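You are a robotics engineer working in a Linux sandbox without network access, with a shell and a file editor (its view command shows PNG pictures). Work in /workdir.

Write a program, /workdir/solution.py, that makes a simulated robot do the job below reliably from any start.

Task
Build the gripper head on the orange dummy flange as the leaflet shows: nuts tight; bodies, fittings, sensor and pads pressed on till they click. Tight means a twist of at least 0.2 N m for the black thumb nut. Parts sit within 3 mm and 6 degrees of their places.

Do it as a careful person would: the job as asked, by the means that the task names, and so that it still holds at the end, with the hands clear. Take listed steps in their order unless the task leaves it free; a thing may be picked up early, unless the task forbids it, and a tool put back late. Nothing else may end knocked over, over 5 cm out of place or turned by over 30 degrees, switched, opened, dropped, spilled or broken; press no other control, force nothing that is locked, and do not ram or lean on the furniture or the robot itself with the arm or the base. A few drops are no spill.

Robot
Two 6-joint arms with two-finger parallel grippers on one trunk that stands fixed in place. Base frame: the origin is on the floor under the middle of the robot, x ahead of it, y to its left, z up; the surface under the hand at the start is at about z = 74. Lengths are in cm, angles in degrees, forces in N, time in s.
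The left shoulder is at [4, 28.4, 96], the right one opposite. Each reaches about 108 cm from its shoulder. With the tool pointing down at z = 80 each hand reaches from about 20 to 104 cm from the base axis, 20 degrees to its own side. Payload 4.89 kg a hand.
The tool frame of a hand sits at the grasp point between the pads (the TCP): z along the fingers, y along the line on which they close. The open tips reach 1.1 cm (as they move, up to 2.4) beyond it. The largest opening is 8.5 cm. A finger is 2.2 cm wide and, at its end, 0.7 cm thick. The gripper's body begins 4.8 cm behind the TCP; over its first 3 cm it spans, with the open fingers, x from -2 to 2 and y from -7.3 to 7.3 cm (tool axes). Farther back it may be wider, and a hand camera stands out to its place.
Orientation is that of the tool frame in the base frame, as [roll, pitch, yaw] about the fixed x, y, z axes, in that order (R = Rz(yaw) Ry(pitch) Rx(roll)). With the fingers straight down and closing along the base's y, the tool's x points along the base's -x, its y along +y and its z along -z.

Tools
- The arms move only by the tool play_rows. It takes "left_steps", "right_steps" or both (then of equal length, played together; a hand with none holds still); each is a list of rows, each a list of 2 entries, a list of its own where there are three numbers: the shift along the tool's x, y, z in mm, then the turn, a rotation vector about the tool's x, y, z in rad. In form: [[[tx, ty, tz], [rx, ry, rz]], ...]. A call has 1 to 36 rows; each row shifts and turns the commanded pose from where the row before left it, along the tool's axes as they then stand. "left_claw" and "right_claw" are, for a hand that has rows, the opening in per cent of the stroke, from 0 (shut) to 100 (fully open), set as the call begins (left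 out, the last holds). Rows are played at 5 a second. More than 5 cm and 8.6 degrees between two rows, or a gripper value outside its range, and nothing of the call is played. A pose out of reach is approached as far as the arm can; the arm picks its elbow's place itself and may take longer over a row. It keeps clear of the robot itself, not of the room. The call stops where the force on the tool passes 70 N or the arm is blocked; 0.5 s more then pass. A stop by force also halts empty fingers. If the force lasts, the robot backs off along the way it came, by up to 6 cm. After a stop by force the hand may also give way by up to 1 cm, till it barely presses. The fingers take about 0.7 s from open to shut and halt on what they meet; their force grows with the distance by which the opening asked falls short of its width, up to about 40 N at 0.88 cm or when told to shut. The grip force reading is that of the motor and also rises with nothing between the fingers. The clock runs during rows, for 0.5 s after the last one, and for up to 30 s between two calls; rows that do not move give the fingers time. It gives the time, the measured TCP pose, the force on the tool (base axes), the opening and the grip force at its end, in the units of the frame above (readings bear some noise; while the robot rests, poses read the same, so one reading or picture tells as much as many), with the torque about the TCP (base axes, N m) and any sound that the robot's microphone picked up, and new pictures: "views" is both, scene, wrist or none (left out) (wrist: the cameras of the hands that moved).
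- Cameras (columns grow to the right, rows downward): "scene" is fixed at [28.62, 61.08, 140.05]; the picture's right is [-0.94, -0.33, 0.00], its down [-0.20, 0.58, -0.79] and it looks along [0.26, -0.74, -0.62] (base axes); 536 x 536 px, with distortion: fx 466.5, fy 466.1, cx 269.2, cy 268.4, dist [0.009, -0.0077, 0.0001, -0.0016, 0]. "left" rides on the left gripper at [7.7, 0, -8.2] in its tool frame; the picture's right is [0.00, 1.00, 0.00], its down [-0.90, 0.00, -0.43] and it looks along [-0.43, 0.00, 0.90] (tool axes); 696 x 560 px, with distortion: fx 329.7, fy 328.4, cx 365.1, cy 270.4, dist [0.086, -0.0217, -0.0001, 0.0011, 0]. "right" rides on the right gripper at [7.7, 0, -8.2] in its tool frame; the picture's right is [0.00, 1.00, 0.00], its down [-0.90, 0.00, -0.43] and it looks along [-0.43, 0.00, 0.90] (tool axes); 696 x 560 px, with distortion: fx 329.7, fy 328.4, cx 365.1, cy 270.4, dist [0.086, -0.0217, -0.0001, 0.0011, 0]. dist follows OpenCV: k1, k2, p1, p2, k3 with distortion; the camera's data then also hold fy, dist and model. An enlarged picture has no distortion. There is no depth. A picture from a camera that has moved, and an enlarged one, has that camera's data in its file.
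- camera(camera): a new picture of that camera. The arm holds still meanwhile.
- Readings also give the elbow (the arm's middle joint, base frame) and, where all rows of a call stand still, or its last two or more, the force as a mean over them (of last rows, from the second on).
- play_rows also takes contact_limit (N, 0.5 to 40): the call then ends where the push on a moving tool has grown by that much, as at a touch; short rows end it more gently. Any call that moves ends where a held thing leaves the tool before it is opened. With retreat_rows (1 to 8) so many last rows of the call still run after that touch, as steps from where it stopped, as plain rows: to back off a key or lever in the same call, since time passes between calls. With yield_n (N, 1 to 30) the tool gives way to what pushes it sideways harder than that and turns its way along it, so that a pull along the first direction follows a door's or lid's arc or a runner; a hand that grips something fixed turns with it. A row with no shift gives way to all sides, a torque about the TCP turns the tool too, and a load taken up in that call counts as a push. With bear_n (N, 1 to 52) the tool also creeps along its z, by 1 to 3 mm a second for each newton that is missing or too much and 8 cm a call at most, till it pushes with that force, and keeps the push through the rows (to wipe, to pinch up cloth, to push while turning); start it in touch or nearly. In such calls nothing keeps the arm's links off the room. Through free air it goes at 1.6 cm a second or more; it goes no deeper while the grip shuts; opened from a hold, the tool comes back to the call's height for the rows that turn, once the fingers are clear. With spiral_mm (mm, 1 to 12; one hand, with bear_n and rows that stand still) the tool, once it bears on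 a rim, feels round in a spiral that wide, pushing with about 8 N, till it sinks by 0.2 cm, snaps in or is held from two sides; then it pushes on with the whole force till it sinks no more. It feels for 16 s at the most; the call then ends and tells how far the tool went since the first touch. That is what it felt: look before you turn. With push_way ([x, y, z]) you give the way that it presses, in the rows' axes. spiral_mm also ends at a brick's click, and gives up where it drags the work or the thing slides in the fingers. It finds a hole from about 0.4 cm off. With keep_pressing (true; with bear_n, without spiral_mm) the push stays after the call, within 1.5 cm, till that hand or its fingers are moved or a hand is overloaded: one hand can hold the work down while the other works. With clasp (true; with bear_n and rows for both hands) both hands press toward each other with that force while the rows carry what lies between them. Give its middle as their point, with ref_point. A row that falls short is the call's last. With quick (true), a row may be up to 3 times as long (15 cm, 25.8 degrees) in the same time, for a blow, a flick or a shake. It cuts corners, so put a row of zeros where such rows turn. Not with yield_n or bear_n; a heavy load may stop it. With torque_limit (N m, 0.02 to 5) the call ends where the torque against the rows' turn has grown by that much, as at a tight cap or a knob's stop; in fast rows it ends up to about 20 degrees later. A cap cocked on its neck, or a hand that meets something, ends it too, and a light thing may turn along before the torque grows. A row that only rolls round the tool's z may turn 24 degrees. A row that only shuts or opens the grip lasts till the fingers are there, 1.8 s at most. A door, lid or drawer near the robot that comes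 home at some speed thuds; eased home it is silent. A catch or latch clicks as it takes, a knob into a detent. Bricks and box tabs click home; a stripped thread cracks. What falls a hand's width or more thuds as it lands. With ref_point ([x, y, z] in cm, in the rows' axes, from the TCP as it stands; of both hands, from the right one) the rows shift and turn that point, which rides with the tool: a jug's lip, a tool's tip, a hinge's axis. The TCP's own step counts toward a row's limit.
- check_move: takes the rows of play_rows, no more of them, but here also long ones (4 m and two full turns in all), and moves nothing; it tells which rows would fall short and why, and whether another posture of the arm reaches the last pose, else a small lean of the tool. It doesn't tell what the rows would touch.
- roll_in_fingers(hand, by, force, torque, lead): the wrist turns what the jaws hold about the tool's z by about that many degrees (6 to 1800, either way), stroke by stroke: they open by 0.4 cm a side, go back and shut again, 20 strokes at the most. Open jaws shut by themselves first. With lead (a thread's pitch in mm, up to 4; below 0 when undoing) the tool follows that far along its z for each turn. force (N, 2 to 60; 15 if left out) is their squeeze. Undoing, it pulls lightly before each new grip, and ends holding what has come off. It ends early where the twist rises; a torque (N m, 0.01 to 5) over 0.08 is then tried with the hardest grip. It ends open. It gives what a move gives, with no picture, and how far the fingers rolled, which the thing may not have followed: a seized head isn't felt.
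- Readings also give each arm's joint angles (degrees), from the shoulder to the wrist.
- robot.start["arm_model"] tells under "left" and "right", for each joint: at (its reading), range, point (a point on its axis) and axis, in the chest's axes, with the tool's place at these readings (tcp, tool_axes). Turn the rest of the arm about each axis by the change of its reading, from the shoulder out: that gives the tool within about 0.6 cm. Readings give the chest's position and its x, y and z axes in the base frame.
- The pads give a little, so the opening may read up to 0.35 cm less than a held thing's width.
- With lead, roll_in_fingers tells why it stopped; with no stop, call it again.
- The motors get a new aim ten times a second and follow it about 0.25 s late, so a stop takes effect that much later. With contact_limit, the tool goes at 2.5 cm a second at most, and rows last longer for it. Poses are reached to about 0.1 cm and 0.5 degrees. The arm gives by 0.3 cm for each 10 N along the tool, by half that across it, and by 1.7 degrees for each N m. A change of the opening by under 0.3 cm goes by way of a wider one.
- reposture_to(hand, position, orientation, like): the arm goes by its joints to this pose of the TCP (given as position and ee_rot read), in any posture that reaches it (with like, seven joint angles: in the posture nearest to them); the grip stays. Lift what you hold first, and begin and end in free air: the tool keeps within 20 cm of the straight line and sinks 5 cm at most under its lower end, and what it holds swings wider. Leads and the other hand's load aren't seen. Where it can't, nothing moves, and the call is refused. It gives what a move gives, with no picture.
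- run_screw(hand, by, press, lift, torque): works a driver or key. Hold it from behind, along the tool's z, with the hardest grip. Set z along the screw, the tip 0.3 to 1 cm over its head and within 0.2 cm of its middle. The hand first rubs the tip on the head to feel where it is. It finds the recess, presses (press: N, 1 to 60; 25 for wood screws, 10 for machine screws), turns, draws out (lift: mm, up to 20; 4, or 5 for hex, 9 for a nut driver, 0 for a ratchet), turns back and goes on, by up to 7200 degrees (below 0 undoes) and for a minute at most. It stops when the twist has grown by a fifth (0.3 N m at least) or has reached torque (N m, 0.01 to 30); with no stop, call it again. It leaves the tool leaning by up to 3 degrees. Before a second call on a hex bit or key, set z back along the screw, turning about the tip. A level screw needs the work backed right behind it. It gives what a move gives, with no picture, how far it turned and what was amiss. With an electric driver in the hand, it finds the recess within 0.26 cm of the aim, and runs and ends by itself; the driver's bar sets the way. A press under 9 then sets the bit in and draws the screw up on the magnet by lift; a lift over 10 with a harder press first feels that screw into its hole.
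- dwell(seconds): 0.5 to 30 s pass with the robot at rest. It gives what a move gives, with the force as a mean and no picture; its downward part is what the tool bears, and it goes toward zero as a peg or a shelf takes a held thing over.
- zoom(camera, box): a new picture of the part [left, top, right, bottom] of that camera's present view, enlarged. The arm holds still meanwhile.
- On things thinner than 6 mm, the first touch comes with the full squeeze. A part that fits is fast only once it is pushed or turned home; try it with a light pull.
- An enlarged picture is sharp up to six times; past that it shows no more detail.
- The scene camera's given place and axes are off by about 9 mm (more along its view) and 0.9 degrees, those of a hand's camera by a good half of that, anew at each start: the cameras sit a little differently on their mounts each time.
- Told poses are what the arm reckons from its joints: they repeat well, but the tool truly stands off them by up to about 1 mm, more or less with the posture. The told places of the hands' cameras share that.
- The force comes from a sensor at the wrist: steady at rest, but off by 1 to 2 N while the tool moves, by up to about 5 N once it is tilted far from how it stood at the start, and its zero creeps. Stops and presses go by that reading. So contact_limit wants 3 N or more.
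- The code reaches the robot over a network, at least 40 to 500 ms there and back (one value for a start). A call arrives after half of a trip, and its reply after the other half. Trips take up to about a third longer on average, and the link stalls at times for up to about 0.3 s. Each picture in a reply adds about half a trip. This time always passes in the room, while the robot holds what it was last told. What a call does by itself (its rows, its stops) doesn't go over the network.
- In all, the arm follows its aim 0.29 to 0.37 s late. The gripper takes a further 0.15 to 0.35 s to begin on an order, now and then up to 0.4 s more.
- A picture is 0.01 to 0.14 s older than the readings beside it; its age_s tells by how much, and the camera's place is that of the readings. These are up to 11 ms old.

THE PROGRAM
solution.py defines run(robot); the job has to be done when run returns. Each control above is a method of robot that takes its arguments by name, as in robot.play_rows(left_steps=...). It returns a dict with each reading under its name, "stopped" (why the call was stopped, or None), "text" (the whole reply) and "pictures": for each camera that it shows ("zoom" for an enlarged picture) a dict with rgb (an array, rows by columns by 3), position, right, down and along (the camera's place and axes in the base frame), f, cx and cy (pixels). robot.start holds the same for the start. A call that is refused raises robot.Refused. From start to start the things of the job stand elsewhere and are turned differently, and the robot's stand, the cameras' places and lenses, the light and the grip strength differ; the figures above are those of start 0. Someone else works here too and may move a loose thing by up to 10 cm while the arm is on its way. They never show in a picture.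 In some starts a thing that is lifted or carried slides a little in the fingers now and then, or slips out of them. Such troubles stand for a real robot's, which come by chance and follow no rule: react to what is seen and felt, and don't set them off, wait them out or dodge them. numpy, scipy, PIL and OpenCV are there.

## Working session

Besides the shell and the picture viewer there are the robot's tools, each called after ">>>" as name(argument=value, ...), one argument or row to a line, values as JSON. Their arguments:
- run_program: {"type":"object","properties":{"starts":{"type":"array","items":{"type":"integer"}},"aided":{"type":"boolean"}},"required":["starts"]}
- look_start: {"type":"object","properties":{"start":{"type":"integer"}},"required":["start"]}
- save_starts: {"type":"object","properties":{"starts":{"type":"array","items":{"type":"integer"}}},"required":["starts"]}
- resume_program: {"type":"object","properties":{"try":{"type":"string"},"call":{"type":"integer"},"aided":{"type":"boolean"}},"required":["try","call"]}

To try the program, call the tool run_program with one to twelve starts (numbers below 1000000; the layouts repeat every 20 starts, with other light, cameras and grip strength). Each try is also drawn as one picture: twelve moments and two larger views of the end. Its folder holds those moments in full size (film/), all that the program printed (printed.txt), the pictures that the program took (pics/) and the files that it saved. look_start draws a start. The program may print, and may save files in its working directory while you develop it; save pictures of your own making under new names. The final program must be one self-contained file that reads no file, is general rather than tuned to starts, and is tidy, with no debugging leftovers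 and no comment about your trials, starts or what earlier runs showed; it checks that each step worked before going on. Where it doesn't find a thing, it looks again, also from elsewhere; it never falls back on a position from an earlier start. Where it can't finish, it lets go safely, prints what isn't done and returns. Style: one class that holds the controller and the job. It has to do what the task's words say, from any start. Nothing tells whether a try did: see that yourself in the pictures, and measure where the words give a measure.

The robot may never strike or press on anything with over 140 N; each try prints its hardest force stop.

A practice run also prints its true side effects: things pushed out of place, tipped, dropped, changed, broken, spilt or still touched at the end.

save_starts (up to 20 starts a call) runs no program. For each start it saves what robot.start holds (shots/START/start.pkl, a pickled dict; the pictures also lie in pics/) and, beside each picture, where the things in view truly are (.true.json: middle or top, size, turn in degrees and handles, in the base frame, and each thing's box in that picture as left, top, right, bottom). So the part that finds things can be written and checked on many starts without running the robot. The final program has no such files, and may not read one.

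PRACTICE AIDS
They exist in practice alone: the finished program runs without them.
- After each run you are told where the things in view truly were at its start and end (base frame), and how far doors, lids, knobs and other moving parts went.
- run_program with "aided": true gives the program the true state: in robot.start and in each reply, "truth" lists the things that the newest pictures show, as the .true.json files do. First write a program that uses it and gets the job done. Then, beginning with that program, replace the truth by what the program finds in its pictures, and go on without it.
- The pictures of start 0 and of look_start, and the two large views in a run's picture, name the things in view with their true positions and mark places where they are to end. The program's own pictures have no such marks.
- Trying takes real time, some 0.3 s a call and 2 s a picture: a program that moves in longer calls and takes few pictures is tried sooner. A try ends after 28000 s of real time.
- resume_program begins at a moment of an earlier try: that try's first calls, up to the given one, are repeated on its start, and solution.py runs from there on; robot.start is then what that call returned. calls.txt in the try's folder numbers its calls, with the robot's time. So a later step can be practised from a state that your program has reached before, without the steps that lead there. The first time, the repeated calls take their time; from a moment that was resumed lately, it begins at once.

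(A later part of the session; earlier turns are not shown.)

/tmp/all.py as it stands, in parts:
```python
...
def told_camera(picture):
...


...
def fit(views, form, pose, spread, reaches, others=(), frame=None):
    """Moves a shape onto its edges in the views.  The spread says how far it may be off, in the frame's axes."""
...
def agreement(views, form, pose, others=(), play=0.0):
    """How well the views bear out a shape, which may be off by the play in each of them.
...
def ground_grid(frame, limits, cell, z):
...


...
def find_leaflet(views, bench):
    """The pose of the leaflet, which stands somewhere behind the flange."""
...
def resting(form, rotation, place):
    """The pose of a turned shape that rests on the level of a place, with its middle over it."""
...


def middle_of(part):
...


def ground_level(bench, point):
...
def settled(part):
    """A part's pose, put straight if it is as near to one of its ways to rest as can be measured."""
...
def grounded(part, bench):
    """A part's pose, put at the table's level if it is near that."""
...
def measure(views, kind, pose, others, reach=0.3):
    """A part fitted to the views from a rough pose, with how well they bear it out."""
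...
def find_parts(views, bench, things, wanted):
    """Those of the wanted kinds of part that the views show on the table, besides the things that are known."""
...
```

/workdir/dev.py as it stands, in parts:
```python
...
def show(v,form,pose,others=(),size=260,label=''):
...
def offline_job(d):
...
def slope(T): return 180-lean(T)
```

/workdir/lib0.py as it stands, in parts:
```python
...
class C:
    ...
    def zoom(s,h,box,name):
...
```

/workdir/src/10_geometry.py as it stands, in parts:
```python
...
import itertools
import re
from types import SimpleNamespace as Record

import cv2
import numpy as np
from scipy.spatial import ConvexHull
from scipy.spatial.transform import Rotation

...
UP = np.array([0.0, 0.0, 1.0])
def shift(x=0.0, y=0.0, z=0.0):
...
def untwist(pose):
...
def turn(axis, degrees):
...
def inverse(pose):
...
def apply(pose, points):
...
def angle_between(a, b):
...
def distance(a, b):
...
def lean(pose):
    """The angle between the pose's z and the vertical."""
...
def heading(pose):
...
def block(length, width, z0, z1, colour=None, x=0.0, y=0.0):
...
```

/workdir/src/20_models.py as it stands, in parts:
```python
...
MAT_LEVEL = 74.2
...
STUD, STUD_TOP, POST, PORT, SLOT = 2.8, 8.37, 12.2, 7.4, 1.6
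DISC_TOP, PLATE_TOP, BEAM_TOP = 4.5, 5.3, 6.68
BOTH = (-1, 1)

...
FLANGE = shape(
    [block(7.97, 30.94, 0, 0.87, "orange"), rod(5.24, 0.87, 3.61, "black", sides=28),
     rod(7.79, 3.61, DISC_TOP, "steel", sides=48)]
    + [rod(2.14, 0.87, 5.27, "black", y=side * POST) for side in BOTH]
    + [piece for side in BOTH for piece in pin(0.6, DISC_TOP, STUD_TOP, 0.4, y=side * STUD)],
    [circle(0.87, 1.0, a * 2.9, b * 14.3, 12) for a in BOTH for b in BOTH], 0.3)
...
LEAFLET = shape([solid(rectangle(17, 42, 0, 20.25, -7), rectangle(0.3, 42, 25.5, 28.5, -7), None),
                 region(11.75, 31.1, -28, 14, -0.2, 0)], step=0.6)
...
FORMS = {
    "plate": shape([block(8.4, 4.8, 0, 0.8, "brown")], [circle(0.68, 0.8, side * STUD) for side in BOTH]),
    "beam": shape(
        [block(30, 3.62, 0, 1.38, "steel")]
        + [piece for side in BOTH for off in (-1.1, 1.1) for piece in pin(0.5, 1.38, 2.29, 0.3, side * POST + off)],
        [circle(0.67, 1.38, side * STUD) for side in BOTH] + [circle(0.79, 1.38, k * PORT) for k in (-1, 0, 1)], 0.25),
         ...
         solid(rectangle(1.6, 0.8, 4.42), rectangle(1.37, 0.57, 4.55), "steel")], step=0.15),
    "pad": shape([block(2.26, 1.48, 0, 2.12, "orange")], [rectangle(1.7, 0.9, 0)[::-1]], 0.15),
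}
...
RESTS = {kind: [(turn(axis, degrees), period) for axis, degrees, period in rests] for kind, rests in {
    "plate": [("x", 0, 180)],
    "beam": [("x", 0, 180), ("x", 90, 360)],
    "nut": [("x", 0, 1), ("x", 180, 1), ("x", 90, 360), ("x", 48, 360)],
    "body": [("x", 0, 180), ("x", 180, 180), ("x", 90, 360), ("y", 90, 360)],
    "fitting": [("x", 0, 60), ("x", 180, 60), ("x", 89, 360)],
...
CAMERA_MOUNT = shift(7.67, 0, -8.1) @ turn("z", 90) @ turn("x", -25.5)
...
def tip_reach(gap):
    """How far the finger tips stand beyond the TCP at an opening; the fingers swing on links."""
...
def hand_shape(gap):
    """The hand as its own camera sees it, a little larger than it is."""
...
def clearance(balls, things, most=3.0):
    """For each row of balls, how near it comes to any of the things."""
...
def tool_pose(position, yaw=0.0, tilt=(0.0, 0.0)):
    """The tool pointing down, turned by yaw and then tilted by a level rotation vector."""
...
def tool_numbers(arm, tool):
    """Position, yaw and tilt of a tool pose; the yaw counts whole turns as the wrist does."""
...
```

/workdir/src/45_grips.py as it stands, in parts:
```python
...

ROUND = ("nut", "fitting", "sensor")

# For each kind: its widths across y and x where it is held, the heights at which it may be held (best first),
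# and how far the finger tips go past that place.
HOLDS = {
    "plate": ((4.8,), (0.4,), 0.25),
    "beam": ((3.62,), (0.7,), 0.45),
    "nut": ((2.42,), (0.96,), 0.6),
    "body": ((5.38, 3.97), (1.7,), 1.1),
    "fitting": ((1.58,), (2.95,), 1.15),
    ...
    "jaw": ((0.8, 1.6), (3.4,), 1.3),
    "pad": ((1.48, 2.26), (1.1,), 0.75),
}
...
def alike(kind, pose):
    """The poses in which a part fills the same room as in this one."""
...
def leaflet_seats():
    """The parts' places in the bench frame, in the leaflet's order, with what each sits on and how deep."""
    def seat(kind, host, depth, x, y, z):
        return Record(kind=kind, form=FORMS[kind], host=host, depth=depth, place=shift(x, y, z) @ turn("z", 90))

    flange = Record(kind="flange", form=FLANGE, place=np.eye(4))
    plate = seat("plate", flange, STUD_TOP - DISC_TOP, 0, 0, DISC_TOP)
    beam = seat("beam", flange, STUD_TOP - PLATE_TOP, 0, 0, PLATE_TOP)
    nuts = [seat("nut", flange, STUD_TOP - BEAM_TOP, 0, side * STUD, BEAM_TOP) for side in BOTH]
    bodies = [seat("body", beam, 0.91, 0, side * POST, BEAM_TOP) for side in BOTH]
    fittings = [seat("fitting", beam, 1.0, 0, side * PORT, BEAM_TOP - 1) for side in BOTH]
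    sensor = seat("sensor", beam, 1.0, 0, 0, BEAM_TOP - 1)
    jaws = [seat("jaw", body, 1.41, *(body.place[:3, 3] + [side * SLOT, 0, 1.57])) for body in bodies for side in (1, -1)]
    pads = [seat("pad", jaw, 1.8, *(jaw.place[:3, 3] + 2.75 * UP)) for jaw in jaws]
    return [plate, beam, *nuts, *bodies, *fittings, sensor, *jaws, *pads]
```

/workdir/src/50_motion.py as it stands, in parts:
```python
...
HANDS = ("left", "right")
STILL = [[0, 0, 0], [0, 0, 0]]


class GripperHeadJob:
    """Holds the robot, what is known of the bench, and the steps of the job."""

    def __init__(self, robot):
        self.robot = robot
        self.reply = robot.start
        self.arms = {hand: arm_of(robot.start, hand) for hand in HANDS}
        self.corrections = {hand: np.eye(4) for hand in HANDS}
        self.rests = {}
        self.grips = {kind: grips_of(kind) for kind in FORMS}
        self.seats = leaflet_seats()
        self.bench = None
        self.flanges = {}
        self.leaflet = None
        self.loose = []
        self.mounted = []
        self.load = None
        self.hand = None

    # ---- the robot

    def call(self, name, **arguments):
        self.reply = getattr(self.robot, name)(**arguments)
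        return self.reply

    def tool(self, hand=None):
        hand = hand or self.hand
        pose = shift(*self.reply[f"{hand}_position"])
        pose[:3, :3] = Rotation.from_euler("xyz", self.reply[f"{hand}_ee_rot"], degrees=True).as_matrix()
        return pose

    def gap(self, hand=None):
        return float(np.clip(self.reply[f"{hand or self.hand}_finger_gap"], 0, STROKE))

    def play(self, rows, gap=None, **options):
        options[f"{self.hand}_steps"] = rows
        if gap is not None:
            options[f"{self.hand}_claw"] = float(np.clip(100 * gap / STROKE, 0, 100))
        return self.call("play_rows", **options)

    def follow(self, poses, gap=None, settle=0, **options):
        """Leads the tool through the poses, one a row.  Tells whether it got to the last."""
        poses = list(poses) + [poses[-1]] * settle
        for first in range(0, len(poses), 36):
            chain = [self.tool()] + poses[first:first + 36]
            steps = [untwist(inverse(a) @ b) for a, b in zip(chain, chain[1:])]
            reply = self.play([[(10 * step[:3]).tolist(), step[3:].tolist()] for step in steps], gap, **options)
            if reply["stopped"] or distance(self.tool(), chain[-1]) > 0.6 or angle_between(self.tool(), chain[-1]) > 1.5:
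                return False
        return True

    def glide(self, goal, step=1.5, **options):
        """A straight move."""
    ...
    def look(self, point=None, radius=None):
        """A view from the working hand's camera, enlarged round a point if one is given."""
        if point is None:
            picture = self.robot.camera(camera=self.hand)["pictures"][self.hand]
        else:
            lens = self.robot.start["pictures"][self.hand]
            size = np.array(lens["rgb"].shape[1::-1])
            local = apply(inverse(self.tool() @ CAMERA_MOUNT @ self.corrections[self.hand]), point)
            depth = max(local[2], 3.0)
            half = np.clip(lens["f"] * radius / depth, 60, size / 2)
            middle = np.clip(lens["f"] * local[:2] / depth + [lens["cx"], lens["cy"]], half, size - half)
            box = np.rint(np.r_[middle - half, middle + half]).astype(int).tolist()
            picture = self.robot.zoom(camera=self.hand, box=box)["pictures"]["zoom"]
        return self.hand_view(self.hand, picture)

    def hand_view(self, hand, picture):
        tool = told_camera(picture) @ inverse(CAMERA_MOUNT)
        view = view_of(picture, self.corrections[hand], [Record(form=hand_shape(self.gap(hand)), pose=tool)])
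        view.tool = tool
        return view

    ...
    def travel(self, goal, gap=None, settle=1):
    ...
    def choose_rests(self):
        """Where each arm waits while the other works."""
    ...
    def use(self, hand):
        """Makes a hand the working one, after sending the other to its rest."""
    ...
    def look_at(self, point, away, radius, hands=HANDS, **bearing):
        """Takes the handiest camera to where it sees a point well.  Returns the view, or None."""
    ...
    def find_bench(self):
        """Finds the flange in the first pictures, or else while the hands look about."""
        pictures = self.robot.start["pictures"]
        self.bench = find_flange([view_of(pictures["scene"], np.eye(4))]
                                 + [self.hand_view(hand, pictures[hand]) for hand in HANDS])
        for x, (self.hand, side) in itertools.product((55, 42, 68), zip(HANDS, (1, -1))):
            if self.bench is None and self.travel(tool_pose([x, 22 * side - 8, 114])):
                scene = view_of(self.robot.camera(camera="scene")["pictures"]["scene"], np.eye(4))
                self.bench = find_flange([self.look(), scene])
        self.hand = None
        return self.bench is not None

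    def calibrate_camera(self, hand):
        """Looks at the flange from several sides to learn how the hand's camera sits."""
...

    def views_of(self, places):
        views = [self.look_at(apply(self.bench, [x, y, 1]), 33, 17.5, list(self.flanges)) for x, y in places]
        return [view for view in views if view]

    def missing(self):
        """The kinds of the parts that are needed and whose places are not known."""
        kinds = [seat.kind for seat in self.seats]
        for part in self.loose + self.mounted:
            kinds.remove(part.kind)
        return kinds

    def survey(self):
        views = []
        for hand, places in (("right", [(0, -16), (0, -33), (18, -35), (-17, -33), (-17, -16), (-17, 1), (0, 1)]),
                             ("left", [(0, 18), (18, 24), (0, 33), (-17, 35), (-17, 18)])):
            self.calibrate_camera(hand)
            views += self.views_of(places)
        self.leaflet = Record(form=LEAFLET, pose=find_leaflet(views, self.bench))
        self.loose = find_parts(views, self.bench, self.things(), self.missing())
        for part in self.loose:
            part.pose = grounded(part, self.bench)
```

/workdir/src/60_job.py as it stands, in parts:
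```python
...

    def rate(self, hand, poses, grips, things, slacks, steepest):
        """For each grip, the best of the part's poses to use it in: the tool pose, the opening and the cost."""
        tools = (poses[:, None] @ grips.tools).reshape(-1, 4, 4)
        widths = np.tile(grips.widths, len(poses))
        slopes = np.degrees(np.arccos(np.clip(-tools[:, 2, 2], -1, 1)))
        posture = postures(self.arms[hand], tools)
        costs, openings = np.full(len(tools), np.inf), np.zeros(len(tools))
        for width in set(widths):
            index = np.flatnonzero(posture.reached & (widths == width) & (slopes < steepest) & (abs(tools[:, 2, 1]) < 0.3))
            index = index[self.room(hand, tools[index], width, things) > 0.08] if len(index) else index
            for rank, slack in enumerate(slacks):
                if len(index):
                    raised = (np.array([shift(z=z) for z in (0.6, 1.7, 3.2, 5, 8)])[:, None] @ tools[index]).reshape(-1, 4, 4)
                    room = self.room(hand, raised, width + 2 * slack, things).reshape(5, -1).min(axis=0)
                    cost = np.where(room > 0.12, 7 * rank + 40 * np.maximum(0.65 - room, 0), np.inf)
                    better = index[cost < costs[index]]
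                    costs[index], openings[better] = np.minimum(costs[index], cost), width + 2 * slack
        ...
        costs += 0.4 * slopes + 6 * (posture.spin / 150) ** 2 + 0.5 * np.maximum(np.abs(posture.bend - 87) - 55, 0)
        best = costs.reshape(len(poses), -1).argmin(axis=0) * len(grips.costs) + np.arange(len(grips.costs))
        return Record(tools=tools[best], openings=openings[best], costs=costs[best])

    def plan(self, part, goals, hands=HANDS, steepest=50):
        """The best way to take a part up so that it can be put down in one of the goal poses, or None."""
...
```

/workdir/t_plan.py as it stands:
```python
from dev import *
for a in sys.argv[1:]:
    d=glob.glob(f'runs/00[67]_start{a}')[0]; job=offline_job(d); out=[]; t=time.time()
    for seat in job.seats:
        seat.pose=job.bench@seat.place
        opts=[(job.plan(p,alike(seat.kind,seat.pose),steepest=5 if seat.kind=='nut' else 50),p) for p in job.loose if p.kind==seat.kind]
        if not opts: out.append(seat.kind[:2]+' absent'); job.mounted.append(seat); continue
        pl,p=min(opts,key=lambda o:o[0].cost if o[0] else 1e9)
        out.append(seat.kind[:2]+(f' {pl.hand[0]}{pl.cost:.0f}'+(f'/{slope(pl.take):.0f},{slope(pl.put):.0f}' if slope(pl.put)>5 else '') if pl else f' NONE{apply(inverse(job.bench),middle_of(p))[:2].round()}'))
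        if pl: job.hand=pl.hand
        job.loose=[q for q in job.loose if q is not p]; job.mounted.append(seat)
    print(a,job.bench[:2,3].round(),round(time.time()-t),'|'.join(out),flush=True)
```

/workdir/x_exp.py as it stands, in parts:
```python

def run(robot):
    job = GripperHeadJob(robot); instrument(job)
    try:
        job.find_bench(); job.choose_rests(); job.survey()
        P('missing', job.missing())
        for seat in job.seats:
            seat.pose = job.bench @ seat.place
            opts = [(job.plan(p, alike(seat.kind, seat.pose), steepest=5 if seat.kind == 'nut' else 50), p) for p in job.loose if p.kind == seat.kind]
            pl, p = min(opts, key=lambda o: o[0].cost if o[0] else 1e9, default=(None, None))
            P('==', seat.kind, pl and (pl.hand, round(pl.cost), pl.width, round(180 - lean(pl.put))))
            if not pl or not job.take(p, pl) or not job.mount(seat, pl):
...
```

View /workdir/v/a.png

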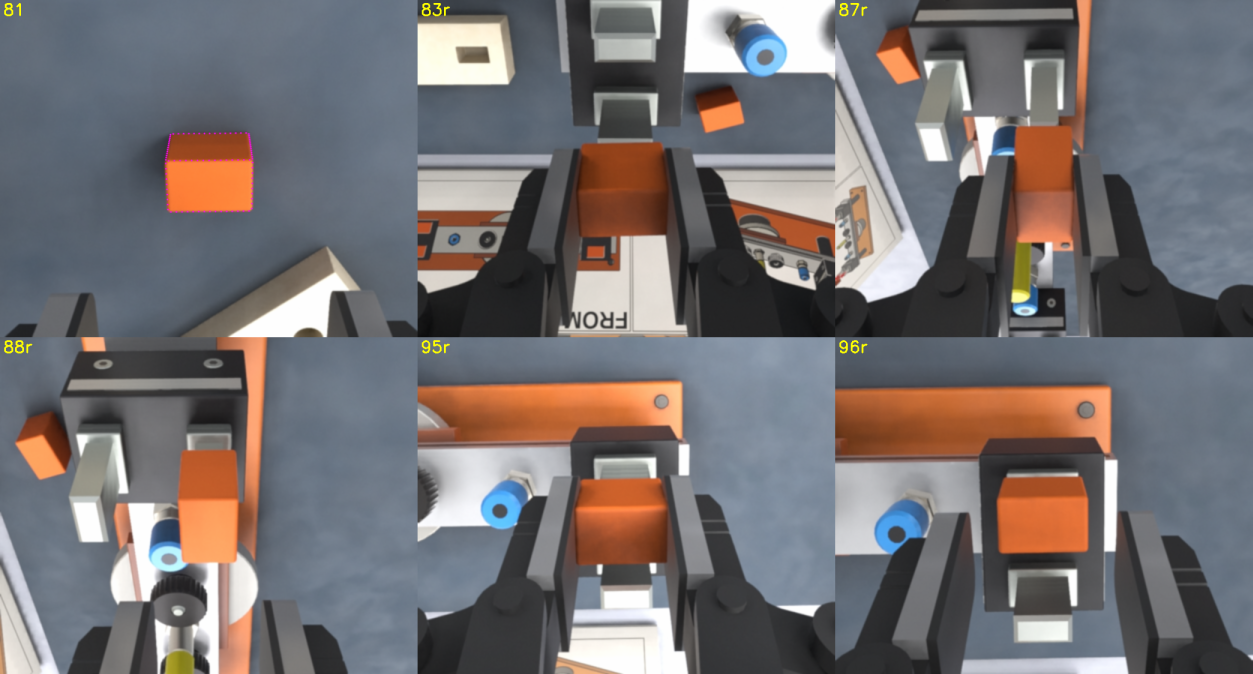

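```bash
cd /workdir; python - <<'E'
import re
def sub(f,a,b,n=1):
    s=open(f).read(); assert s.count(a)>=1,(f,a); open(f,'w').write(s.replace(a,b) if n==0 else s.replace(a,b,n))
f='src/20_models.py'
sub(f,'DISC_TOP, PLATE_TOP, BEAM_TOP = 4.5, 5.3, 6.68','DISC_TOP, PLATE_TOP, BEAM_TOP = 4.5, 5.32, 6.72')
sub(f,'block(2.26, 1.48, 0, 2.12, "orange")','block(2.28, 1.49, 0, 2.17, "orange")')
f='src/45_grips.py'
sub(f,'"nut": ((2.42,), (0.96,), 0.6)','"nut": ((2.56,), (0.96,), 0.6)')
sub(f,'((1.48, 2.26), (1.1,), 0.75)','((1.5, 2.3), (1.1,), 0.75)')
sub(f,'2.75 * UP','2.8 * UP')
sub(f,'ROUND = ("nut", "fitting", "sensor")','ROUND = ("nut", "fitting", "sensor")\nCLICKING = ("body", "fitting", "sensor", "pad")\nSLENDER = ("fitting", "sensor", "jaw")')
sub('src/10_geometry.py','from scipy.spatial import ConvexHull\n','')
f='src/50_motion.py'
s=open(f).read()
a=s.index('    def call(self'); b=s.index('    def gap(self')
s=s[:a]+'''    def call(self, name, **arguments):
        """Calls a control of the robot, and keeps its readings and what it heard."""
        reply = getattr(self.robot, name)(**arguments)
        for heard in re.findall(r"heard: (.*)", reply.get("text") or ""):
            self.sounds += heard.split(", ")
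        if name not in ("camera", "zoom"):
            self.reply, self.reckoned = reply, {}
        return reply

    def tool(self, hand=None):
        """A tool's pose: as reckoned on from its camera's last place, which is the finer, or else as it reads."""
        hand = hand or self.hand
        pose = shift(*self.reply[f"{hand}_position"])
        pose[:3, :3] = Rotation.from_euler("xyz", self.reply[f"{hand}_ee_rot"], degrees=True).as_matrix()
        reckoned = self.reckoned.get(hand, pose)
        return reckoned if distance(reckoned, pose) < 0.16 and angle_between(reckoned, pose) < 0.4 else pose

'''+s[b:]
s=s.replace('''            if reply["stopped"] or distance(self.tool(), chain[-1]) > 0.6 or angle_between(self.tool(), chain[-1]) > 1.5:
                return False
''','''            if reply["stopped"] or distance(self.tool(), chain[-1]) > 0.6 or angle_between(self.tool(), chain[-1]) > 1.5:
                return False
            self.reckoned[self.hand] = chain[-1]
''')
s=s.replace('self.robot.camera(camera=self.hand)','self.call("camera", camera=self.hand)').replace('self.robot.zoom(camera=self.hand, box=box)','self.call("zoom", camera=self.hand, box=box)').replace('self.robot.camera(camera="scene")','self.call("camera", camera="scene")')
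s=s.replace('''        tool = told_camera(picture) @ inverse(CAMERA_MOUNT)
''','''        tool = self.reckoned[hand] = told_camera(picture) @ inverse(CAMERA_MOUNT)
''')
s=s.replace('''        self.reply = robot.start
''','''        self.reply = robot.start
        self.reckoned = {}
        self.sounds = []
''').replace('''        self.load = None
        self.hand = None
''','''        self.failed_grips = []
        self.load = None
        self.hand = None
''').replace('''STILL = [[0, 0, 0], [0, 0, 0]]
''','''STILL = [[0, 0, 0], [0, 0, 0]]
LIFT = shift(z=7.5)
ATTEMPTS = 10

# Where to try next when a part lands on the rim of its seat: along the finger pads, and across them.
PECKS = [(0, 0), (0, 0), (0.08, 0), (-0.08, 0), (0.16, 0), (-0.16, 0), (0.04, 0.07), (-0.04, -0.07), (-0.04, 0.07),
         (0.04, -0.07), (0.25, 0), (-0.25, 0)]


class Setback(Exception):
    """A step did not work and has to be made good."""
''')
s=s[:s.index('    def views_of(self')]+'''    def views_of(self, places):
        views = [self.look_at(apply(self.bench, [x, y, 1]), 33, 17.5, list(self.flanges)) for x, y in places]
        return [view for view in views if view]

    def views_round(self, point, away, radius):
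        """Views of a point from three sides."""
        views = [self.look_at(point, away, radius, list(self.flanges), tilt=tilt) for tilt in ((22, 0), (0, -30), (-22, 0))]
        return [view for view in views if view]

    def missing(self):
        """The kinds of the parts that are needed and whose places are not known."""
        known = Counter(part.kind for part in self.loose + self.mounted)
        return list((Counter(seat.kind for seat in self.seats) - known).elements())

    def review(self, views):
        """Forgets the loose parts whose places the views show empty, and adds the missing ones that they show."""
        for part in list(self.loose):
            match = measure(views, part.kind, part.pose, self.things(part)).match
            if match.length > 4 * part.form.radius and match.edges < 0.4:
                self.forget(part)
        for part in find_parts(views, self.bench, self.things(), self.missing()):
            part.pose = grounded(part, self.bench)
            self.loose.append(part)
            NOTE("found", views[-1], part, part)

    def forget(self, part):
        self.loose = [other for other in self.loose if other is not part]

    def survey(self):
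        """Looks over the whole bench for the parts."""
        views = []
        for hand, places in (("right", [(0, -16), (0, -33), (18, -35), (-17, -33), (-17, -16), (-17, 1), (0, 1)]),
                             ("left", [(0, 18), (18, 24), (0, 33), (-17, 35), (-17, 18)])):
            if hand not in self.flanges:
                self.calibrate_camera(hand)
            views += self.views_of(places)
        self.leaflet = self.leaflet or Record(form=LEAFLET, pose=find_leaflet(views, self.bench))
        self.review(views)

    def search(self, point):
        """Looks for missing parts round a point, and then farther off."""
        self.review(self.views_round(np.r_[point[:2], MAT_LEVEL + 1], 29, 14))
        if self.missing():
            self.survey()
        for x, y in ((7, -12), (7, 0), (7, 12)):
            if self.missing():
                self.review(self.views_round(apply(self.bench, [x, y, 1]), 26, 11))
'''
open(f,'w').write(s)
sub('src/10_geometry.py','import re\n','import re\nfrom collections import Counter\n')
f='src/60_job.py'
s=open(f).read()
s=s[:s.index('    def plan(self')]
s=s.replace('''        best = costs.reshape''','''        for failed in self.failed_grips:
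            costs += 40 * (np.abs(tools - failed) * [3, 3, 3, 1] < 1).all(axis=(1, 2))
        best = costs.reshape''')
s+='''    def plan(self, part, goal):
        """The best way to take a part up so that it can be put down in the goal's pose, or None."""
        plans, things = [], self.things(part)
        for hand in self.flanges:
            grips = self.grips[part.kind]
            take = self.rate(hand, alike(part.kind, part.pose), grips, things, (0.9, 0.5, 0.25))
            usable = np.flatnonzero(np.isfinite(take.costs))
            if len(usable):
                grips = Record(tools=grips.tools[usable], widths=grips.widths[usable], costs=grips.costs[usable])
                put = self.rate(hand, alike(part.kind, goal.pose), grips, things, (0.4, 0.2))
                costs = grips.costs + take.costs[usable] + 1.5 * put.costs + 4 * (hand != self.hand)
                k = costs.argmin()
                plans.append(Record(part=part, goal=goal, hand=hand, cost=costs[k], width=grips.widths[k],
                                    grip=inverse(grips.tools[k]), take=take.tools[usable[k]],
                                    opening=take.openings[usable[k]], put=put.tools[k], release=put.openings[k]))
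        return cheapest(plans)

    def free_places(self, part):
        """Ways in which a part could rest on the mat with room round it, the handiest place first."""
        grid = ground_grid(self.bench, (-21, 8, -32, 33), 2, 0).reshape(-1, 3)
        things = self.things(part)
        room = clearance(np.c_[grid + 0.5 * UP, np.zeros(len(grid))][:, None], things, 7)
        costs = 0.1 * np.linalg.norm(grid[:, :2] - [56, self.bench[1, 3] / 2], axis=1) - room
        while np.isfinite(costs.min()):
            place = grid[costs.argmin()]
            costs[np.linalg.norm(grid - place, axis=1) < 7] = np.inf
            for rotation, period in RESTS[part.kind]:
                for yaw in range(0, period if period > 90 else 1, 45):
                    pose = resting(part.form, turn("z", yaw + heading(self.bench)) @ rotation, place)
                    points = apply(pose, part.form.cloud)
                    if clearance(np.c_[points, np.zeros(len(points))], things) > 1 and min(
                            ground_level(self.bench, corner) for corner in apply(pose, part.form.corners)) == MAT_LEVEL:
                        yield Record(kind=part.kind, form=part.form, pose=pose, depth=0.0, host=None)

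    def detour(self, part, seat):
        """The best way to bring a part to a place on the mat from which it is easier to put on."""
        plans = []
        for place in itertools.islice(self.free_places(part), 40):
            plan = self.plan(part, place)
            if plan:
                onward = self.plan(place, seat)
                plan.cost += onward.cost + 20 if onward else 300 + lean(place.pose)
                plan.cost += 30 * (part.kind in SLENDER and not 30 < lean(place.pose) < 150)
                plans.append(plan)
                if plan.cost < 120 + 10 * len(plans):
                    break
        return cheapest(plans)

    def choose(self, seat):
        """What to do next for a seat: take a part straight there, or else first to a better place."""
        parts = [part for part in self.loose if part.kind == seat.kind]
        parts = [part for part in parts if middle_of(part)[2] > MAT_LEVEL + DISC_TOP] or parts
        return cheapest(self.plan(part, seat) for part in parts) or cheapest(self.detour(part, seat) for part in parts)
'''
s=s.replace('slacks, steepest):','slacks):').replace('slopes < steepest','slopes < 63')
open(f,'w').write(s)
open('src/45_grips.py','a').write('''

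def cheapest(plans):
    return min((plan for plan in plans if plan and np.isfinite(plan.cost)), key=lambda plan: plan.cost, default=None)


def nearest_alike(kind, pose, near):
    """Of the poses in which a part fills the same room, the one that is turned least from another."""
    yaw = heading(inverse(pose) @ near)
    return pose @ turn("z", yaw if kind in ROUND else 180 * round(yaw / 180))
''')
open('src/70_mount.py','w').write('''
    # ---- taking up and putting down

    def take(self, plan):
        """Measures a part from close by, grips it and lifts it."""
        part = plan.part
        self.use(plan.hand)
        self.failed_grips.append(plan.take)
        if not self.travel(LIFT @ plan.take, plan.opening, settle=2):
            raise Setback("there is no way to the part")
        view = self.look(middle_of(part), part.form.radius + 3)
        self.forget(part)
        seen = measure([view], part.kind, part.pose, self.things(), 0.6)
        NOTE("take", view, seen, part)
        if not seen.sure:
            raise Setback("the part is not where it was")
        tool = nearest_alike(part.kind, settled(seen), plan.take @ plan.grip) @ inverse(plan.grip)
        self.glide(LIFT @ tool)
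        if not self.glide(tool, 0.5, contact_limit=5) and distance(self.tool(), tool) > 0.3:
            raise Setback("the fingers met something")
        self.play([STILL], 0)
        if abs(self.gap() - plan.width + 0.1) > 0.4:
            self.play([STILL], plan.opening)
            raise Setback("the fingers did not close on the part")
        self.load = Record(kind=part.kind, form=part.form, grip=plan.grip, width=plan.width, release=plan.release)
        self.glide(LIFT @ tool, 1.0)
        self.check_load()
        self.failed_grips.pop()

    def check_load(self):
        if self.reply["stopped"]:
            self.play([STILL] * 2)
        if self.gap() < 0.3:
            self.load = None
            raise Setback("the part slipped out of the fingers")

    def carry(self, goal):
        arrived = self.travel(goal, settle=2)
        self.check_load()
        if not arrived:
            raise Setback("there is no way to carry the part")

    def aim(self, goal):
        """The tool pose, near the present one, that has the load in the goal's pose."""
        return nearest_alike(goal.kind, goal.pose, self.tool() @ self.load.grip) @ inverse(self.load.grip)

    def sight(self, goal, views):
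        """Measures how the load lies in the fingers, and, from this view and the last, where its seat is."""
        load = self.load
        middle, entry = apply(self.tool() @ load.grip, load.form.middle), apply(goal.pose, [0, 0, goal.depth])
        view = self.look((middle + entry) / 2, load.form.radius + 3)
        view.screens = [Record(form=hand_shape(load.width + 0.2), pose=view.tool)]
        held = Record(kind=load.kind, form=load.form, pose=view.tool @ load.grip)
        before = held.pose
        held.pose = fit([view], load.form, held.pose, [0.3, 0.04, 0.08, 0.4, 1.5, 0.7], (0.3, 0.2, 0.12, 0.08, 0.06),
                        self.things(), view.tool @ shift(z=1.5))
        held.match = agreement([view], load.form, held.pose, self.things())
        NOTE("held", view, held, Record(pose=before))
        load.grip = inverse(view.tool) @ held.pose
        view.screens.append(held)
        views.append(view)
        if goal.host:
            host = goal.host
            expected = self.flanges[self.hand] @ host.place
            others = [thing for thing in self.things(host) if not thing.form is host.form is FLANGE]
            found = Record(kind=host.kind, form=host.form)
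            found.pose = fit(views[-2:], host.form, expected, [0.3, 0.3, 0.06, 0.3, 0.3, 2], (0.3, 0.2, 0.12, 0.08, 0.06), others)
            found.match = agreement([view], host.form, found.pose, others)
            NOTE("host", view, found, Record(pose=expected))
            goal.pose = found.pose @ inverse(host.place) @ goal.place

    def hover(self, goal, views):
        """Brings the load just over its goal, looking until it is there."""
        for _ in range(4):
            self.sight(goal, views)
            tool = self.aim(goal)
            above = shift(z=goal.depth + 0.4) @ tool
            if self.room(self.hand, np.array([above, tool]), self.load.width, self.things()).min() < -0.25:
                raise Setback("the part lies badly in the fingers")
            if distance(self.tool(), above) < 0.35 and angle_between(self.tool(), above) < 2:
                break
            self.glide(above, 0.7, settle=1, contact_limit=6)
            self.check_load()
        return tool

    def lower(self, tool, depth):
        """Lowers the load to a tool pose till it touches, slowly at the rim.  Tells how much higher it stays."""
        self.glide(shift(z=depth + 0.3) @ tool, 0.3)
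        heights = np.r_[np.arange(depth + 0.2, depth - 0.4, -0.08), np.arange(depth - 0.5, -0.6, -0.2)]
        self.follow([shift(z=z) @ tool for z in heights], contact_limit=4)
        self.check_load()
        return self.tool()[2, 3] - tool[2, 3]

    def let_go(self):
        self.play([STILL], self.load.release)
        self.load = None
        self.glide(shift(z=5) @ self.tool(), 1.0)

    def set_down(self, plan):
        self.carry(shift(z=3) @ plan.put)
        self.lower(self.hover(plan.goal, []), 0)
        self.let_go()
        self.loose.append(plan.goal)

    # ---- putting a part on

    def insert(self, seat):
        """Feels for the seat and presses the load home."""
        views = []
        for along, across in PECKS:
            tool = self.hover(seat, views)
            self.goal = tool
            tool = shift(*(along * np.cross(UP, tool[:3, 1]) + across * tool[:3, 1])) @ tool
            self.sounds.clear()
            if self.lower(tool, seat.depth) < seat.depth - 0.5 and self.press(seat, tool):
                return
            self.glide(shift(z=seat.depth + 0.45) @ tool, 0.3, settle=1)
            self.check_load()
        raise Setback("the part does not go in")

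    def press(self, seat, tool):
        """Presses harder step by step till the load is down and, if it is of that kind, has clicked."""
        for force in (0, 6, 10, 16):
            if force:
                self.glide(shift(z=-1) @ tool, 0.12, contact_limit=force)
                self.check_load()
            if seat.kind in CLICKING:
                if self.sounds.count("snap") > self.sounds.count("pop"):
                    return True
            elif self.tool()[2, 3] - tool[2, 3] < (0.95 if seat.kind == "nut" else 0.25):
                return True
        return False

    def stroke(self, seat, degrees, pace, gap, torque):
        """Grips a nut afresh and turns it on.  Tells whether the twist rose to the torque."""
        def rows(total, step, pitch):
            count = int(np.ceil(abs(total) / step + 1e-6))
            return [[[0, 0, pitch * total / 360 / count], [0, 0, float(np.radians(total / count))]]] * count

        width = HOLDS["nut"][0][0]
        place = apply(seat.pose, [0, 0, 0.4 + tip_reach(width)])
        self.glide(tool_pose(place, tool_numbers(self.arms[self.hand], self.tool())[3]), 0.5, gap=width + 0.9, contact_limit=8)
        self.play(rows(self.reply[f"{self.hand}_joint angles"][6] - degrees / 2, 23, 0))
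        self.play([STILL], gap)
        if abs(self.gap() - width) > 0.3:
            raise Setback("the nut is not on its stud")
        stopped = self.play(rows(degrees, pace, NUT_PITCH), torque_limit=torque)["stopped"]
        self.play([STILL], width + 0.9)
        return "torque" in (stopped or "")

    def tighten(self, seat):
        """Runs a nut down with a light grip, then tightens it with the hardest, well past the twist that is asked."""
        any(self.stroke(seat, 310, 20, 2.1, 0.1) for _ in range(10))
        if not any(self.stroke(seat, 100, 3, 0, 0.24) for _ in range(12)):
            raise Setback("the nut does not get tight")
        self.stroke(seat, 70, 2, 0, 0.36)

    def is_seated(self, seat, views):
        others = self.things(seat)
        pose = fit(views, seat.form, seat.pose, [0.1, 0.1, 0.3, 1, 1, 3], (0.3, 0.2, 0.12, 0.08), others)
        match = agreement(views, seat.form, pose, others, 0.1 * (len(views) > 1))
        NOTE("done", views[-1], Record(kind=seat.kind, form=seat.form, pose=pose, match=match), seat)
        return min(match.edges, match.colours) > 0.5 and distance(pose, seat.pose) < 0.35

    def mount(self, plan):
        seat = plan.goal
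        self.carry(shift(z=seat.depth + 3.6) @ plan.put)
        self.insert(seat)
        if seat.kind == "nut":
            self.play([STILL], self.load.release)
            self.tighten(seat)
        self.let_go()
        self.goal = None
        radius = seat.form.radius + 3
        if not (self.is_seated(seat, [self.look(middle_of(seat), radius)])
                or self.is_seated(seat, self.views_round(middle_of(seat), 24, radius))):
            raise Setback("the part does not sit in its place")
        self.mounted.append(seat)

    # ---- the whole job

    def recover(self):
        """After a setback: gets the hand free and empty, and looks for what is missing."""
        self.goal = None
        self.glide(shift(z=max(MAT_LEVEL + 11 - self.tool()[2, 3], 4)) @ self.tool(), 1.0)
        if self.load:
            load = self.load
            grips = Record(tools=inverse(load.grip)[None], widths=np.array([load.width]), costs=np.zeros(1))
            for place in self.free_places(load):
                put = self.rate(self.hand, alike(load.kind, place.pose), grips, self.things(), (0.4, 0.2))
                if np.isfinite(put.costs[0]) and self.travel(shift(z=4) @ put.tools[0]):
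                    self.glide(shift(z=-1) @ put.tools[0], 0.2, contact_limit=4)
                    break
            self.let_go()
        self.search(self.tool()[:3, 3])

    def build(self, seat):
        """Brings a part to a seat and makes it fast there.  Tells whether that worked."""
        for _ in range(ATTEMPTS):
            try:
                seat.pose = self.bench @ seat.place
                plan = self.choose(seat)
                PLAN(seat, plan)
                if not plan:
                    return False
                self.take(plan)
                if plan.goal is seat:
                    self.mount(plan)
                    return True
                self.set_down(plan)
            except Setback as setback:
                P("!!", setback)
                self.recover()
        return False

    def run(self):
        self.find_bench()
        self.choose_rests()
        self.survey()
        if self.missing():
            self.search(apply(self.bench, [7, 0, 0]))
        for seat in self.seats:
            if not self.build(seat):
                print("failed at", seat.kind)
                break
''')
open('x_log.py','w').write('''

import pickle, time, traceback, io
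LOG = Record(file=None, job=None, n=0, notes=[], views=[], truth={})
def P(*a):
    print(*a, file=LOG.file, flush=True)
    if a and a[0] == '!!': print(LOG.n, LOG.kind, a[1])
def DEBUG(*a): pass
def fm(v, n=2): return '[' + ' '.join(f'{x:.{n}f}' for x in v) + ']'
def NOTE(tag, view, part, ref):
    if part is not None:
        T = view.tool; c = part.form.middle
        d = T[:3, :3].T @ (apply(part.pose, c) - apply(ref.pose, c)); r = np.degrees(T[:3, :3].T @ untwist(part.pose @ inverse(ref.pose))[3:])
        w = f'at {fm(middle_of(part),1)} lean {lean(part.pose):.0f}' if part is ref else f'd {fm(d)} r {fm(r,1)}'
        P(f'    * {tag} {part.kind} v{view.number} {w} e {part.match.edges:.2f} x {part.match.explained:.2f} c {part.match.colours:.2f} L {part.match.length:.0f}')
    LOG.notes.append((tag, view.number, part and part.kind, part and part.pose, LOG.n))
NAMED = dict(FORMS, FLANGE=FLANGE, LEAFLET=LEAFLET)
class Saver(pickle.Pickler):
    def persistent_id(self, o): return next((k for k, f in NAMED.items() if f is o), None) if type(o) is Record else None
class Loader(pickle.Unpickler):
    def persistent_load(self, k): return NAMED[k]
def save_state():
    job = LOG.job
    Saver(open(f'state{LOG.n}.pk', 'wb')).dump({k: getattr(job, k) for k in 'corrections rests seats bench flanges leaflet loose mounted hand load'.split()})
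def PLAN(seat, pl):
    LOG.kind = seat.kind; save_state()
    P('==', LOG.n, seat.kind, pl and f'{pl.hand} cost {pl.cost:.0f} w {pl.width} slopes {180 - lean(pl.take):.0f},{180 - lean(pl.put):.0f} from {fm(middle_of(pl.part),1)}' + (' DETOUR' if pl.goal is not seat else ''))
def instrument(job):
    LOG.file = open('log.txt', 'w'); LOG.job = job; job.goal = None; LOG.kind = ''
    call, hv, rec = job.call, job.hand_view, job.recover
    def logged(name, **k):
        LOG.n += 1
        try: r = call(name, **k)
        except Exception as e: P(LOG.n, name, 'RAISED', e); raise
        heard = ' '.join(l for l in (r.get('text') or '').split('\\n') if l.startswith('heard'))
        if name in ('camera', 'zoom'):
            t = r.get('truth'); LOG.truth = t['things'] if isinstance(t, dict) else t
            if heard: P(LOG.n, name, heard)
            return r
        h = job.hand; T = job.tool()
        opts = ' '.join(f'{a.replace(h+"_","")[:4]}={len(b) if a.endswith("steps") else round(b,2) if isinstance(b,float) else b}' for a, b in k.items() if a not in ('hand', 'push_way', 'ref_point'))
        where = fm(T[:3, 3], 1) if job.goal is None else 'off' + fm(T[:3, 3] - job.goal[:3, 3])
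        P(f'{LOG.n} {r["time_s"]:.0f}s {h[0]} {"" if name=="play_rows" else name} {opts} {where} F{fm(r[h+"_wrist_force"],1)} g{r[h+"_finger_gap"]:.2f}' + (f' T{r[h+"_ft_torque"][2]}' if 'torque_limit' in k else ''), 'STOP ' + re.sub(r' \\(.*? hand\\)|stopped in |; the commanded.*', '', r['stopped'])[:70] if r['stopped'] else '', heard)
        return r
    def hand_view(hand, picture):
        v = hv(hand, picture); v.number = len(LOG.views); p = dict(picture); p['rgb'] = cv2.imencode('.png', picture['rgb'])[1]
        LOG.views.append(dict(hand=hand, pic=p, gap=job.gap(hand), tag='', tool=job.tool(hand), call=LOG.n, truth=LOG.truth)); return v
    def recover(*a):
        save_state(); return rec(*a)
    job.call, job.hand_view, job.recover = logged, hand_view, recover
def dump(job):
    pickle.dump(LOG.views, open('log.pk', 'wb'))
    pickle.dump(dict(notes=LOG.notes, corr=job.corrections, flanges=job.flanges, bench=job.bench, leaflet=job.leaflet and job.leaflet.pose), open('notes.pk', 'wb'))
''')
open('x_exp.py','w').write('''

def run(robot):
    job = GripperHeadJob(robot); instrument(job)
    try:
        job.run()
    except Exception:
        P(traceback.format_exc()); print(traceback.format_exc()[-400:])
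    dump(job)
''')
open('t_plan.py','w').write('''from dev import *
for a in sys.argv[1:]:
    d=glob.glob(f'runs/00[67]_start{a}')[0]; job=offline_job(d); out=[]; t=time.time()
    for p in job.loose: p.pose=grounded(p,job.bench)
    for seat in job.seats:
        seat.pose=job.bench@seat.place
        for k in range(3):
            pl=job.choose(seat)
            out.append(seat.kind[:2]+(f' {pl.hand[0]}{pl.cost:.0f}'+(f'/{slope(pl.take):.0f},{slope(pl.put):.0f}' if slope(pl.put)>5 else '')+('' if pl.goal is seat else f' DET{lean(pl.goal.pose):.0f}') if pl else f' NONE'))
            if not pl: break
            job.hand=pl.hand; job.forget(pl.part)
            if pl.goal is seat: break
            job.loose.append(pl.goal)
        job.mounted.append(seat)
    print(a,job.bench[:2,3].round(),round(time.time()-t),'|'.join(out),flush=True)
''')
E
ls -d runs/00[67]_start* | sed 's/.*start//' | tr '\n' ' '; df -h . | tail -1
python - <<'E'
from dev import *
for s in range(0,20,4):
    st=pickle.load(open(f'shots/{s}/start.pkl','rb')); j=GripperHeadJob(Record(start=st))
    print([untwist(inverse(j.tool(h))@told_camera(st['pictures'][h])@inverse(CAMERA_MOUNT))*[1,1,1,57,57,57] for h in HANDS])
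E
(OMP_NUM_THREADS=1 python t_plan.py 20 22 30 31 & OMP_NUM_THREADS=1 python t_plan.py 33 38 25 26; wait)
```

```text
22 31 20 23 25 26 27 28 29 30 33 34 35 38 /dev/vda        252G  2.2G   80G   3% /
[array([ 0.061, -0.029,  0.022,  0.063, -0.063, -0.001]), array([ 0.054,  0.008, -0.016,  0.093, -0.042, -0.012])]
[array([-0.012,  0.02 ,  0.008,  0.051, -0.012,  0.095]), array([-0.032, -0.018, -0.002, -0.007, -0.013,  0.039])]
[array([ 0.01 ,  0.071, -0.   , -0.063,  0.072, -0.111]), array([-0.045,  0.023,  0.035, -0.087,  0.037, -0.08 ])]
[array([ 0.061, -0.025, -0.029, -0.074,  0.006, -0.032]), array([ 0.087,  0.028, -0.002, -0.036,  0.009, -0.024])]
[array([ 0.178,  0.033,  0.068, -0.028,  0.057,  0.006]), array([-0.05 ,  0.046,  0.12 , -0.03 ,  0.029, -0.073])]
33 [ 67. -12.] 32 pl l6|be l2|nu l0|nu l4|bo r4|bo r0|fi r1|fi NONE|se r19/15,15|ja r7|ja r7|ja r12|ja r41/30,30|pa r10|pa r12|pa r25|pa r51/30,30
20 [ 62. -12.] 43 pl r7|be r3|nu r0|nu l4|bo l1|bo r41/15,15|fi r2|fi r16/15,15|se r4|ja r7|ja r7|ja r7|ja r7|pa r10|pa r17|pa r26|pa r34/15,15
38 [ 77. -17.] 26 pl r7|be r4|nu r0|nu r0|bo r3|bo r17/14,15|fi r1|fi r16/15,15|se r19/15,15|ja r7|ja r7|ja r6|ja r32/15,15|pa r12|pa r11|pa r38/15,15|pa r54/30,30
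22 [ 47. -12.] 39 pl r6|be r2|nu r0|nu r0|bo r0|bo r3|fi r1|fi l19/15,15|se l4|ja r11|ja r9|ja r13|ja r29/15,15|pa r17|pa r23|pa r50/30,30|pa r55/15,15
25 [ 72. -12.] 45 pl l6|be l2|nu l0|nu l0|bo r4|bo r1|fi r1|fi r1|se r4|ja r7|ja r7|ja r24/15,15|ja r43/30,30|pa r10|pa r44/15,15|pa r42/15,15|pa r46/15,15
30 [ 77. -12.] 32 pl r7|be r4|nu r0|nu l4|bo r4|bo r2|fi r1|fi r21/15,15|se NONE|ja r7|ja r7|ja r6|ja r8|pa r10|pa r11|pa r12|pa NONE
31 [ 87. -12.] 18 pl l31 DET0|pl r7|be r4|nu r0|nu l20/15,15|bo r6|bo l20/15,15|fi r5|fi r32/30,30|se r4|ja r7|ja r29/15,15|ja r67/30,30|ja NONE|pa r10|pa r11|pa r43/15,15|pa r49/15,15
26 [ 62. -12.] 46 pl r8|be r4|nu r0|nu r0|bo r0|bo r2|fi r1|fi r1|se r16|ja r7|ja r7|ja r8|ja r28/15,15|pa r10|pa r10|pa r11|pa r20
```

```bash
cd /workdir; sed -i 's/distance(reckoned, pose) < 0.16 and angle_between(reckoned, pose) < 0.4/distance(reckoned, pose) < 0.3 and angle_between(reckoned, pose) < 0.7/' src/50_motion.py; sed -i 's/^BOTH = (-1, 1)/NUT_PITCH = 1.0  # mm\nBOTH = (-1, 1)/' src/20_models.py
cat > t_lying.py <<'E'
from dev import *
for a,kind in (('33','fitting'),('30','sensor')):
    job=offline_job(glob.glob(f'runs/00[67]_start{a}')[0])
    for p in job.loose: p.pose=grounded(p,job.bench)
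    p=[p for p in job.loose if lean(p.pose)>45][0]
    print(a,p.kind,apply(inverse(job.bench),middle_of(p)),p.pose[:3,2],[(q.kind,apply(inverse(job.bench),middle_of(q))[:2].round(1)) for q in job.loose if q is not p and distance(q.pose,p.pose)<12], job.missing())
    for s in job.seats: s.pose=job.bench@s.place
    k=[s.kind for s in job.seats].index(kind); job.mounted=job.seats[:k]; seat=job.seats[k]
    job.loose=[q for q in job.loose if q.kind not in [s.kind for s in job.mounted]]
    g=job.grips[kind]; tilt=np.round(np.degrees(np.arctan2(-g.tools[:,0,2],-g.tools[:,2,2])))
    for h in HANDS:
        t=job.rate(h,alike(kind,p.pose),g,job.things(p),(.9,.5,.25)); t0=job.rate(h,alike(kind,p.pose),g,[],(.9,.5,.25)); u=job.rate(h,alike(kind,seat.pose),g,job.things(p),(.4,.2))
        for nm,r in (('take',t),('free',t0),('put',u)): print(h,nm,{int(x):int(r.costs[tilt==x].min()) for x in sorted(set(tilt)) if np.isfinite(r.costs[tilt==x].min())})
E
python t_lying.py
```

```text
33 fitting [-10.352 -31.558   0.817] [-0.999  0.026 -0.02 ] [('fitting', array([-17.6, -27.1])), ('pad', array([-12.8, -23.1])), ('sensor', array([-12.3, -34.6])), ('pad', array([-11.7, -38.7])), ('jaw', array([ -2.8, -37.8]))] []
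left take {}
left free {}
left put {-60: 24, -45: 18, -30: 12, -15: 6, 0: 0, 15: 7, 30: 13, 45: 19, 60: 25}
right take {}
right free {-90: 7, -75: 13, -60: 20, 60: 13, 75: 6, 90: 0}
right put {-60: 24, -45: 18, -30: 12, -15: 6, 0: 0, 15: 6, 30: 12, 45: 18, 60: 24}
30 sensor [ -3.204 -19.555   0.728] [ 0.204 -0.979 -0.026] [('jaw', array([ -9.2, -11.3])), ('fitting', array([-12.2, -18.2])), ('jaw', array([  7.6, -15.4]))] []
left take {}
left free {-135: 17, -120: 15, 120: 19, 135: 22}
left put {-60: 24, -45: 18, -30: 12, -15: 6, 0: 0, 15: 7, 30: 13, 45: 19, 60: 26}
right take {}
right free {-135: 19, -120: 13, -105: 7, -90: 2, -75: 7, 75: 9, 90: 3, 105: 8, 120: 13, 135: 19, 150: 25}
right put {-60: 24, -45: 18, -30: 12, -15: 6, 0: 0, 15: 6, 30: 12, 45: 18, 60: 24}
```

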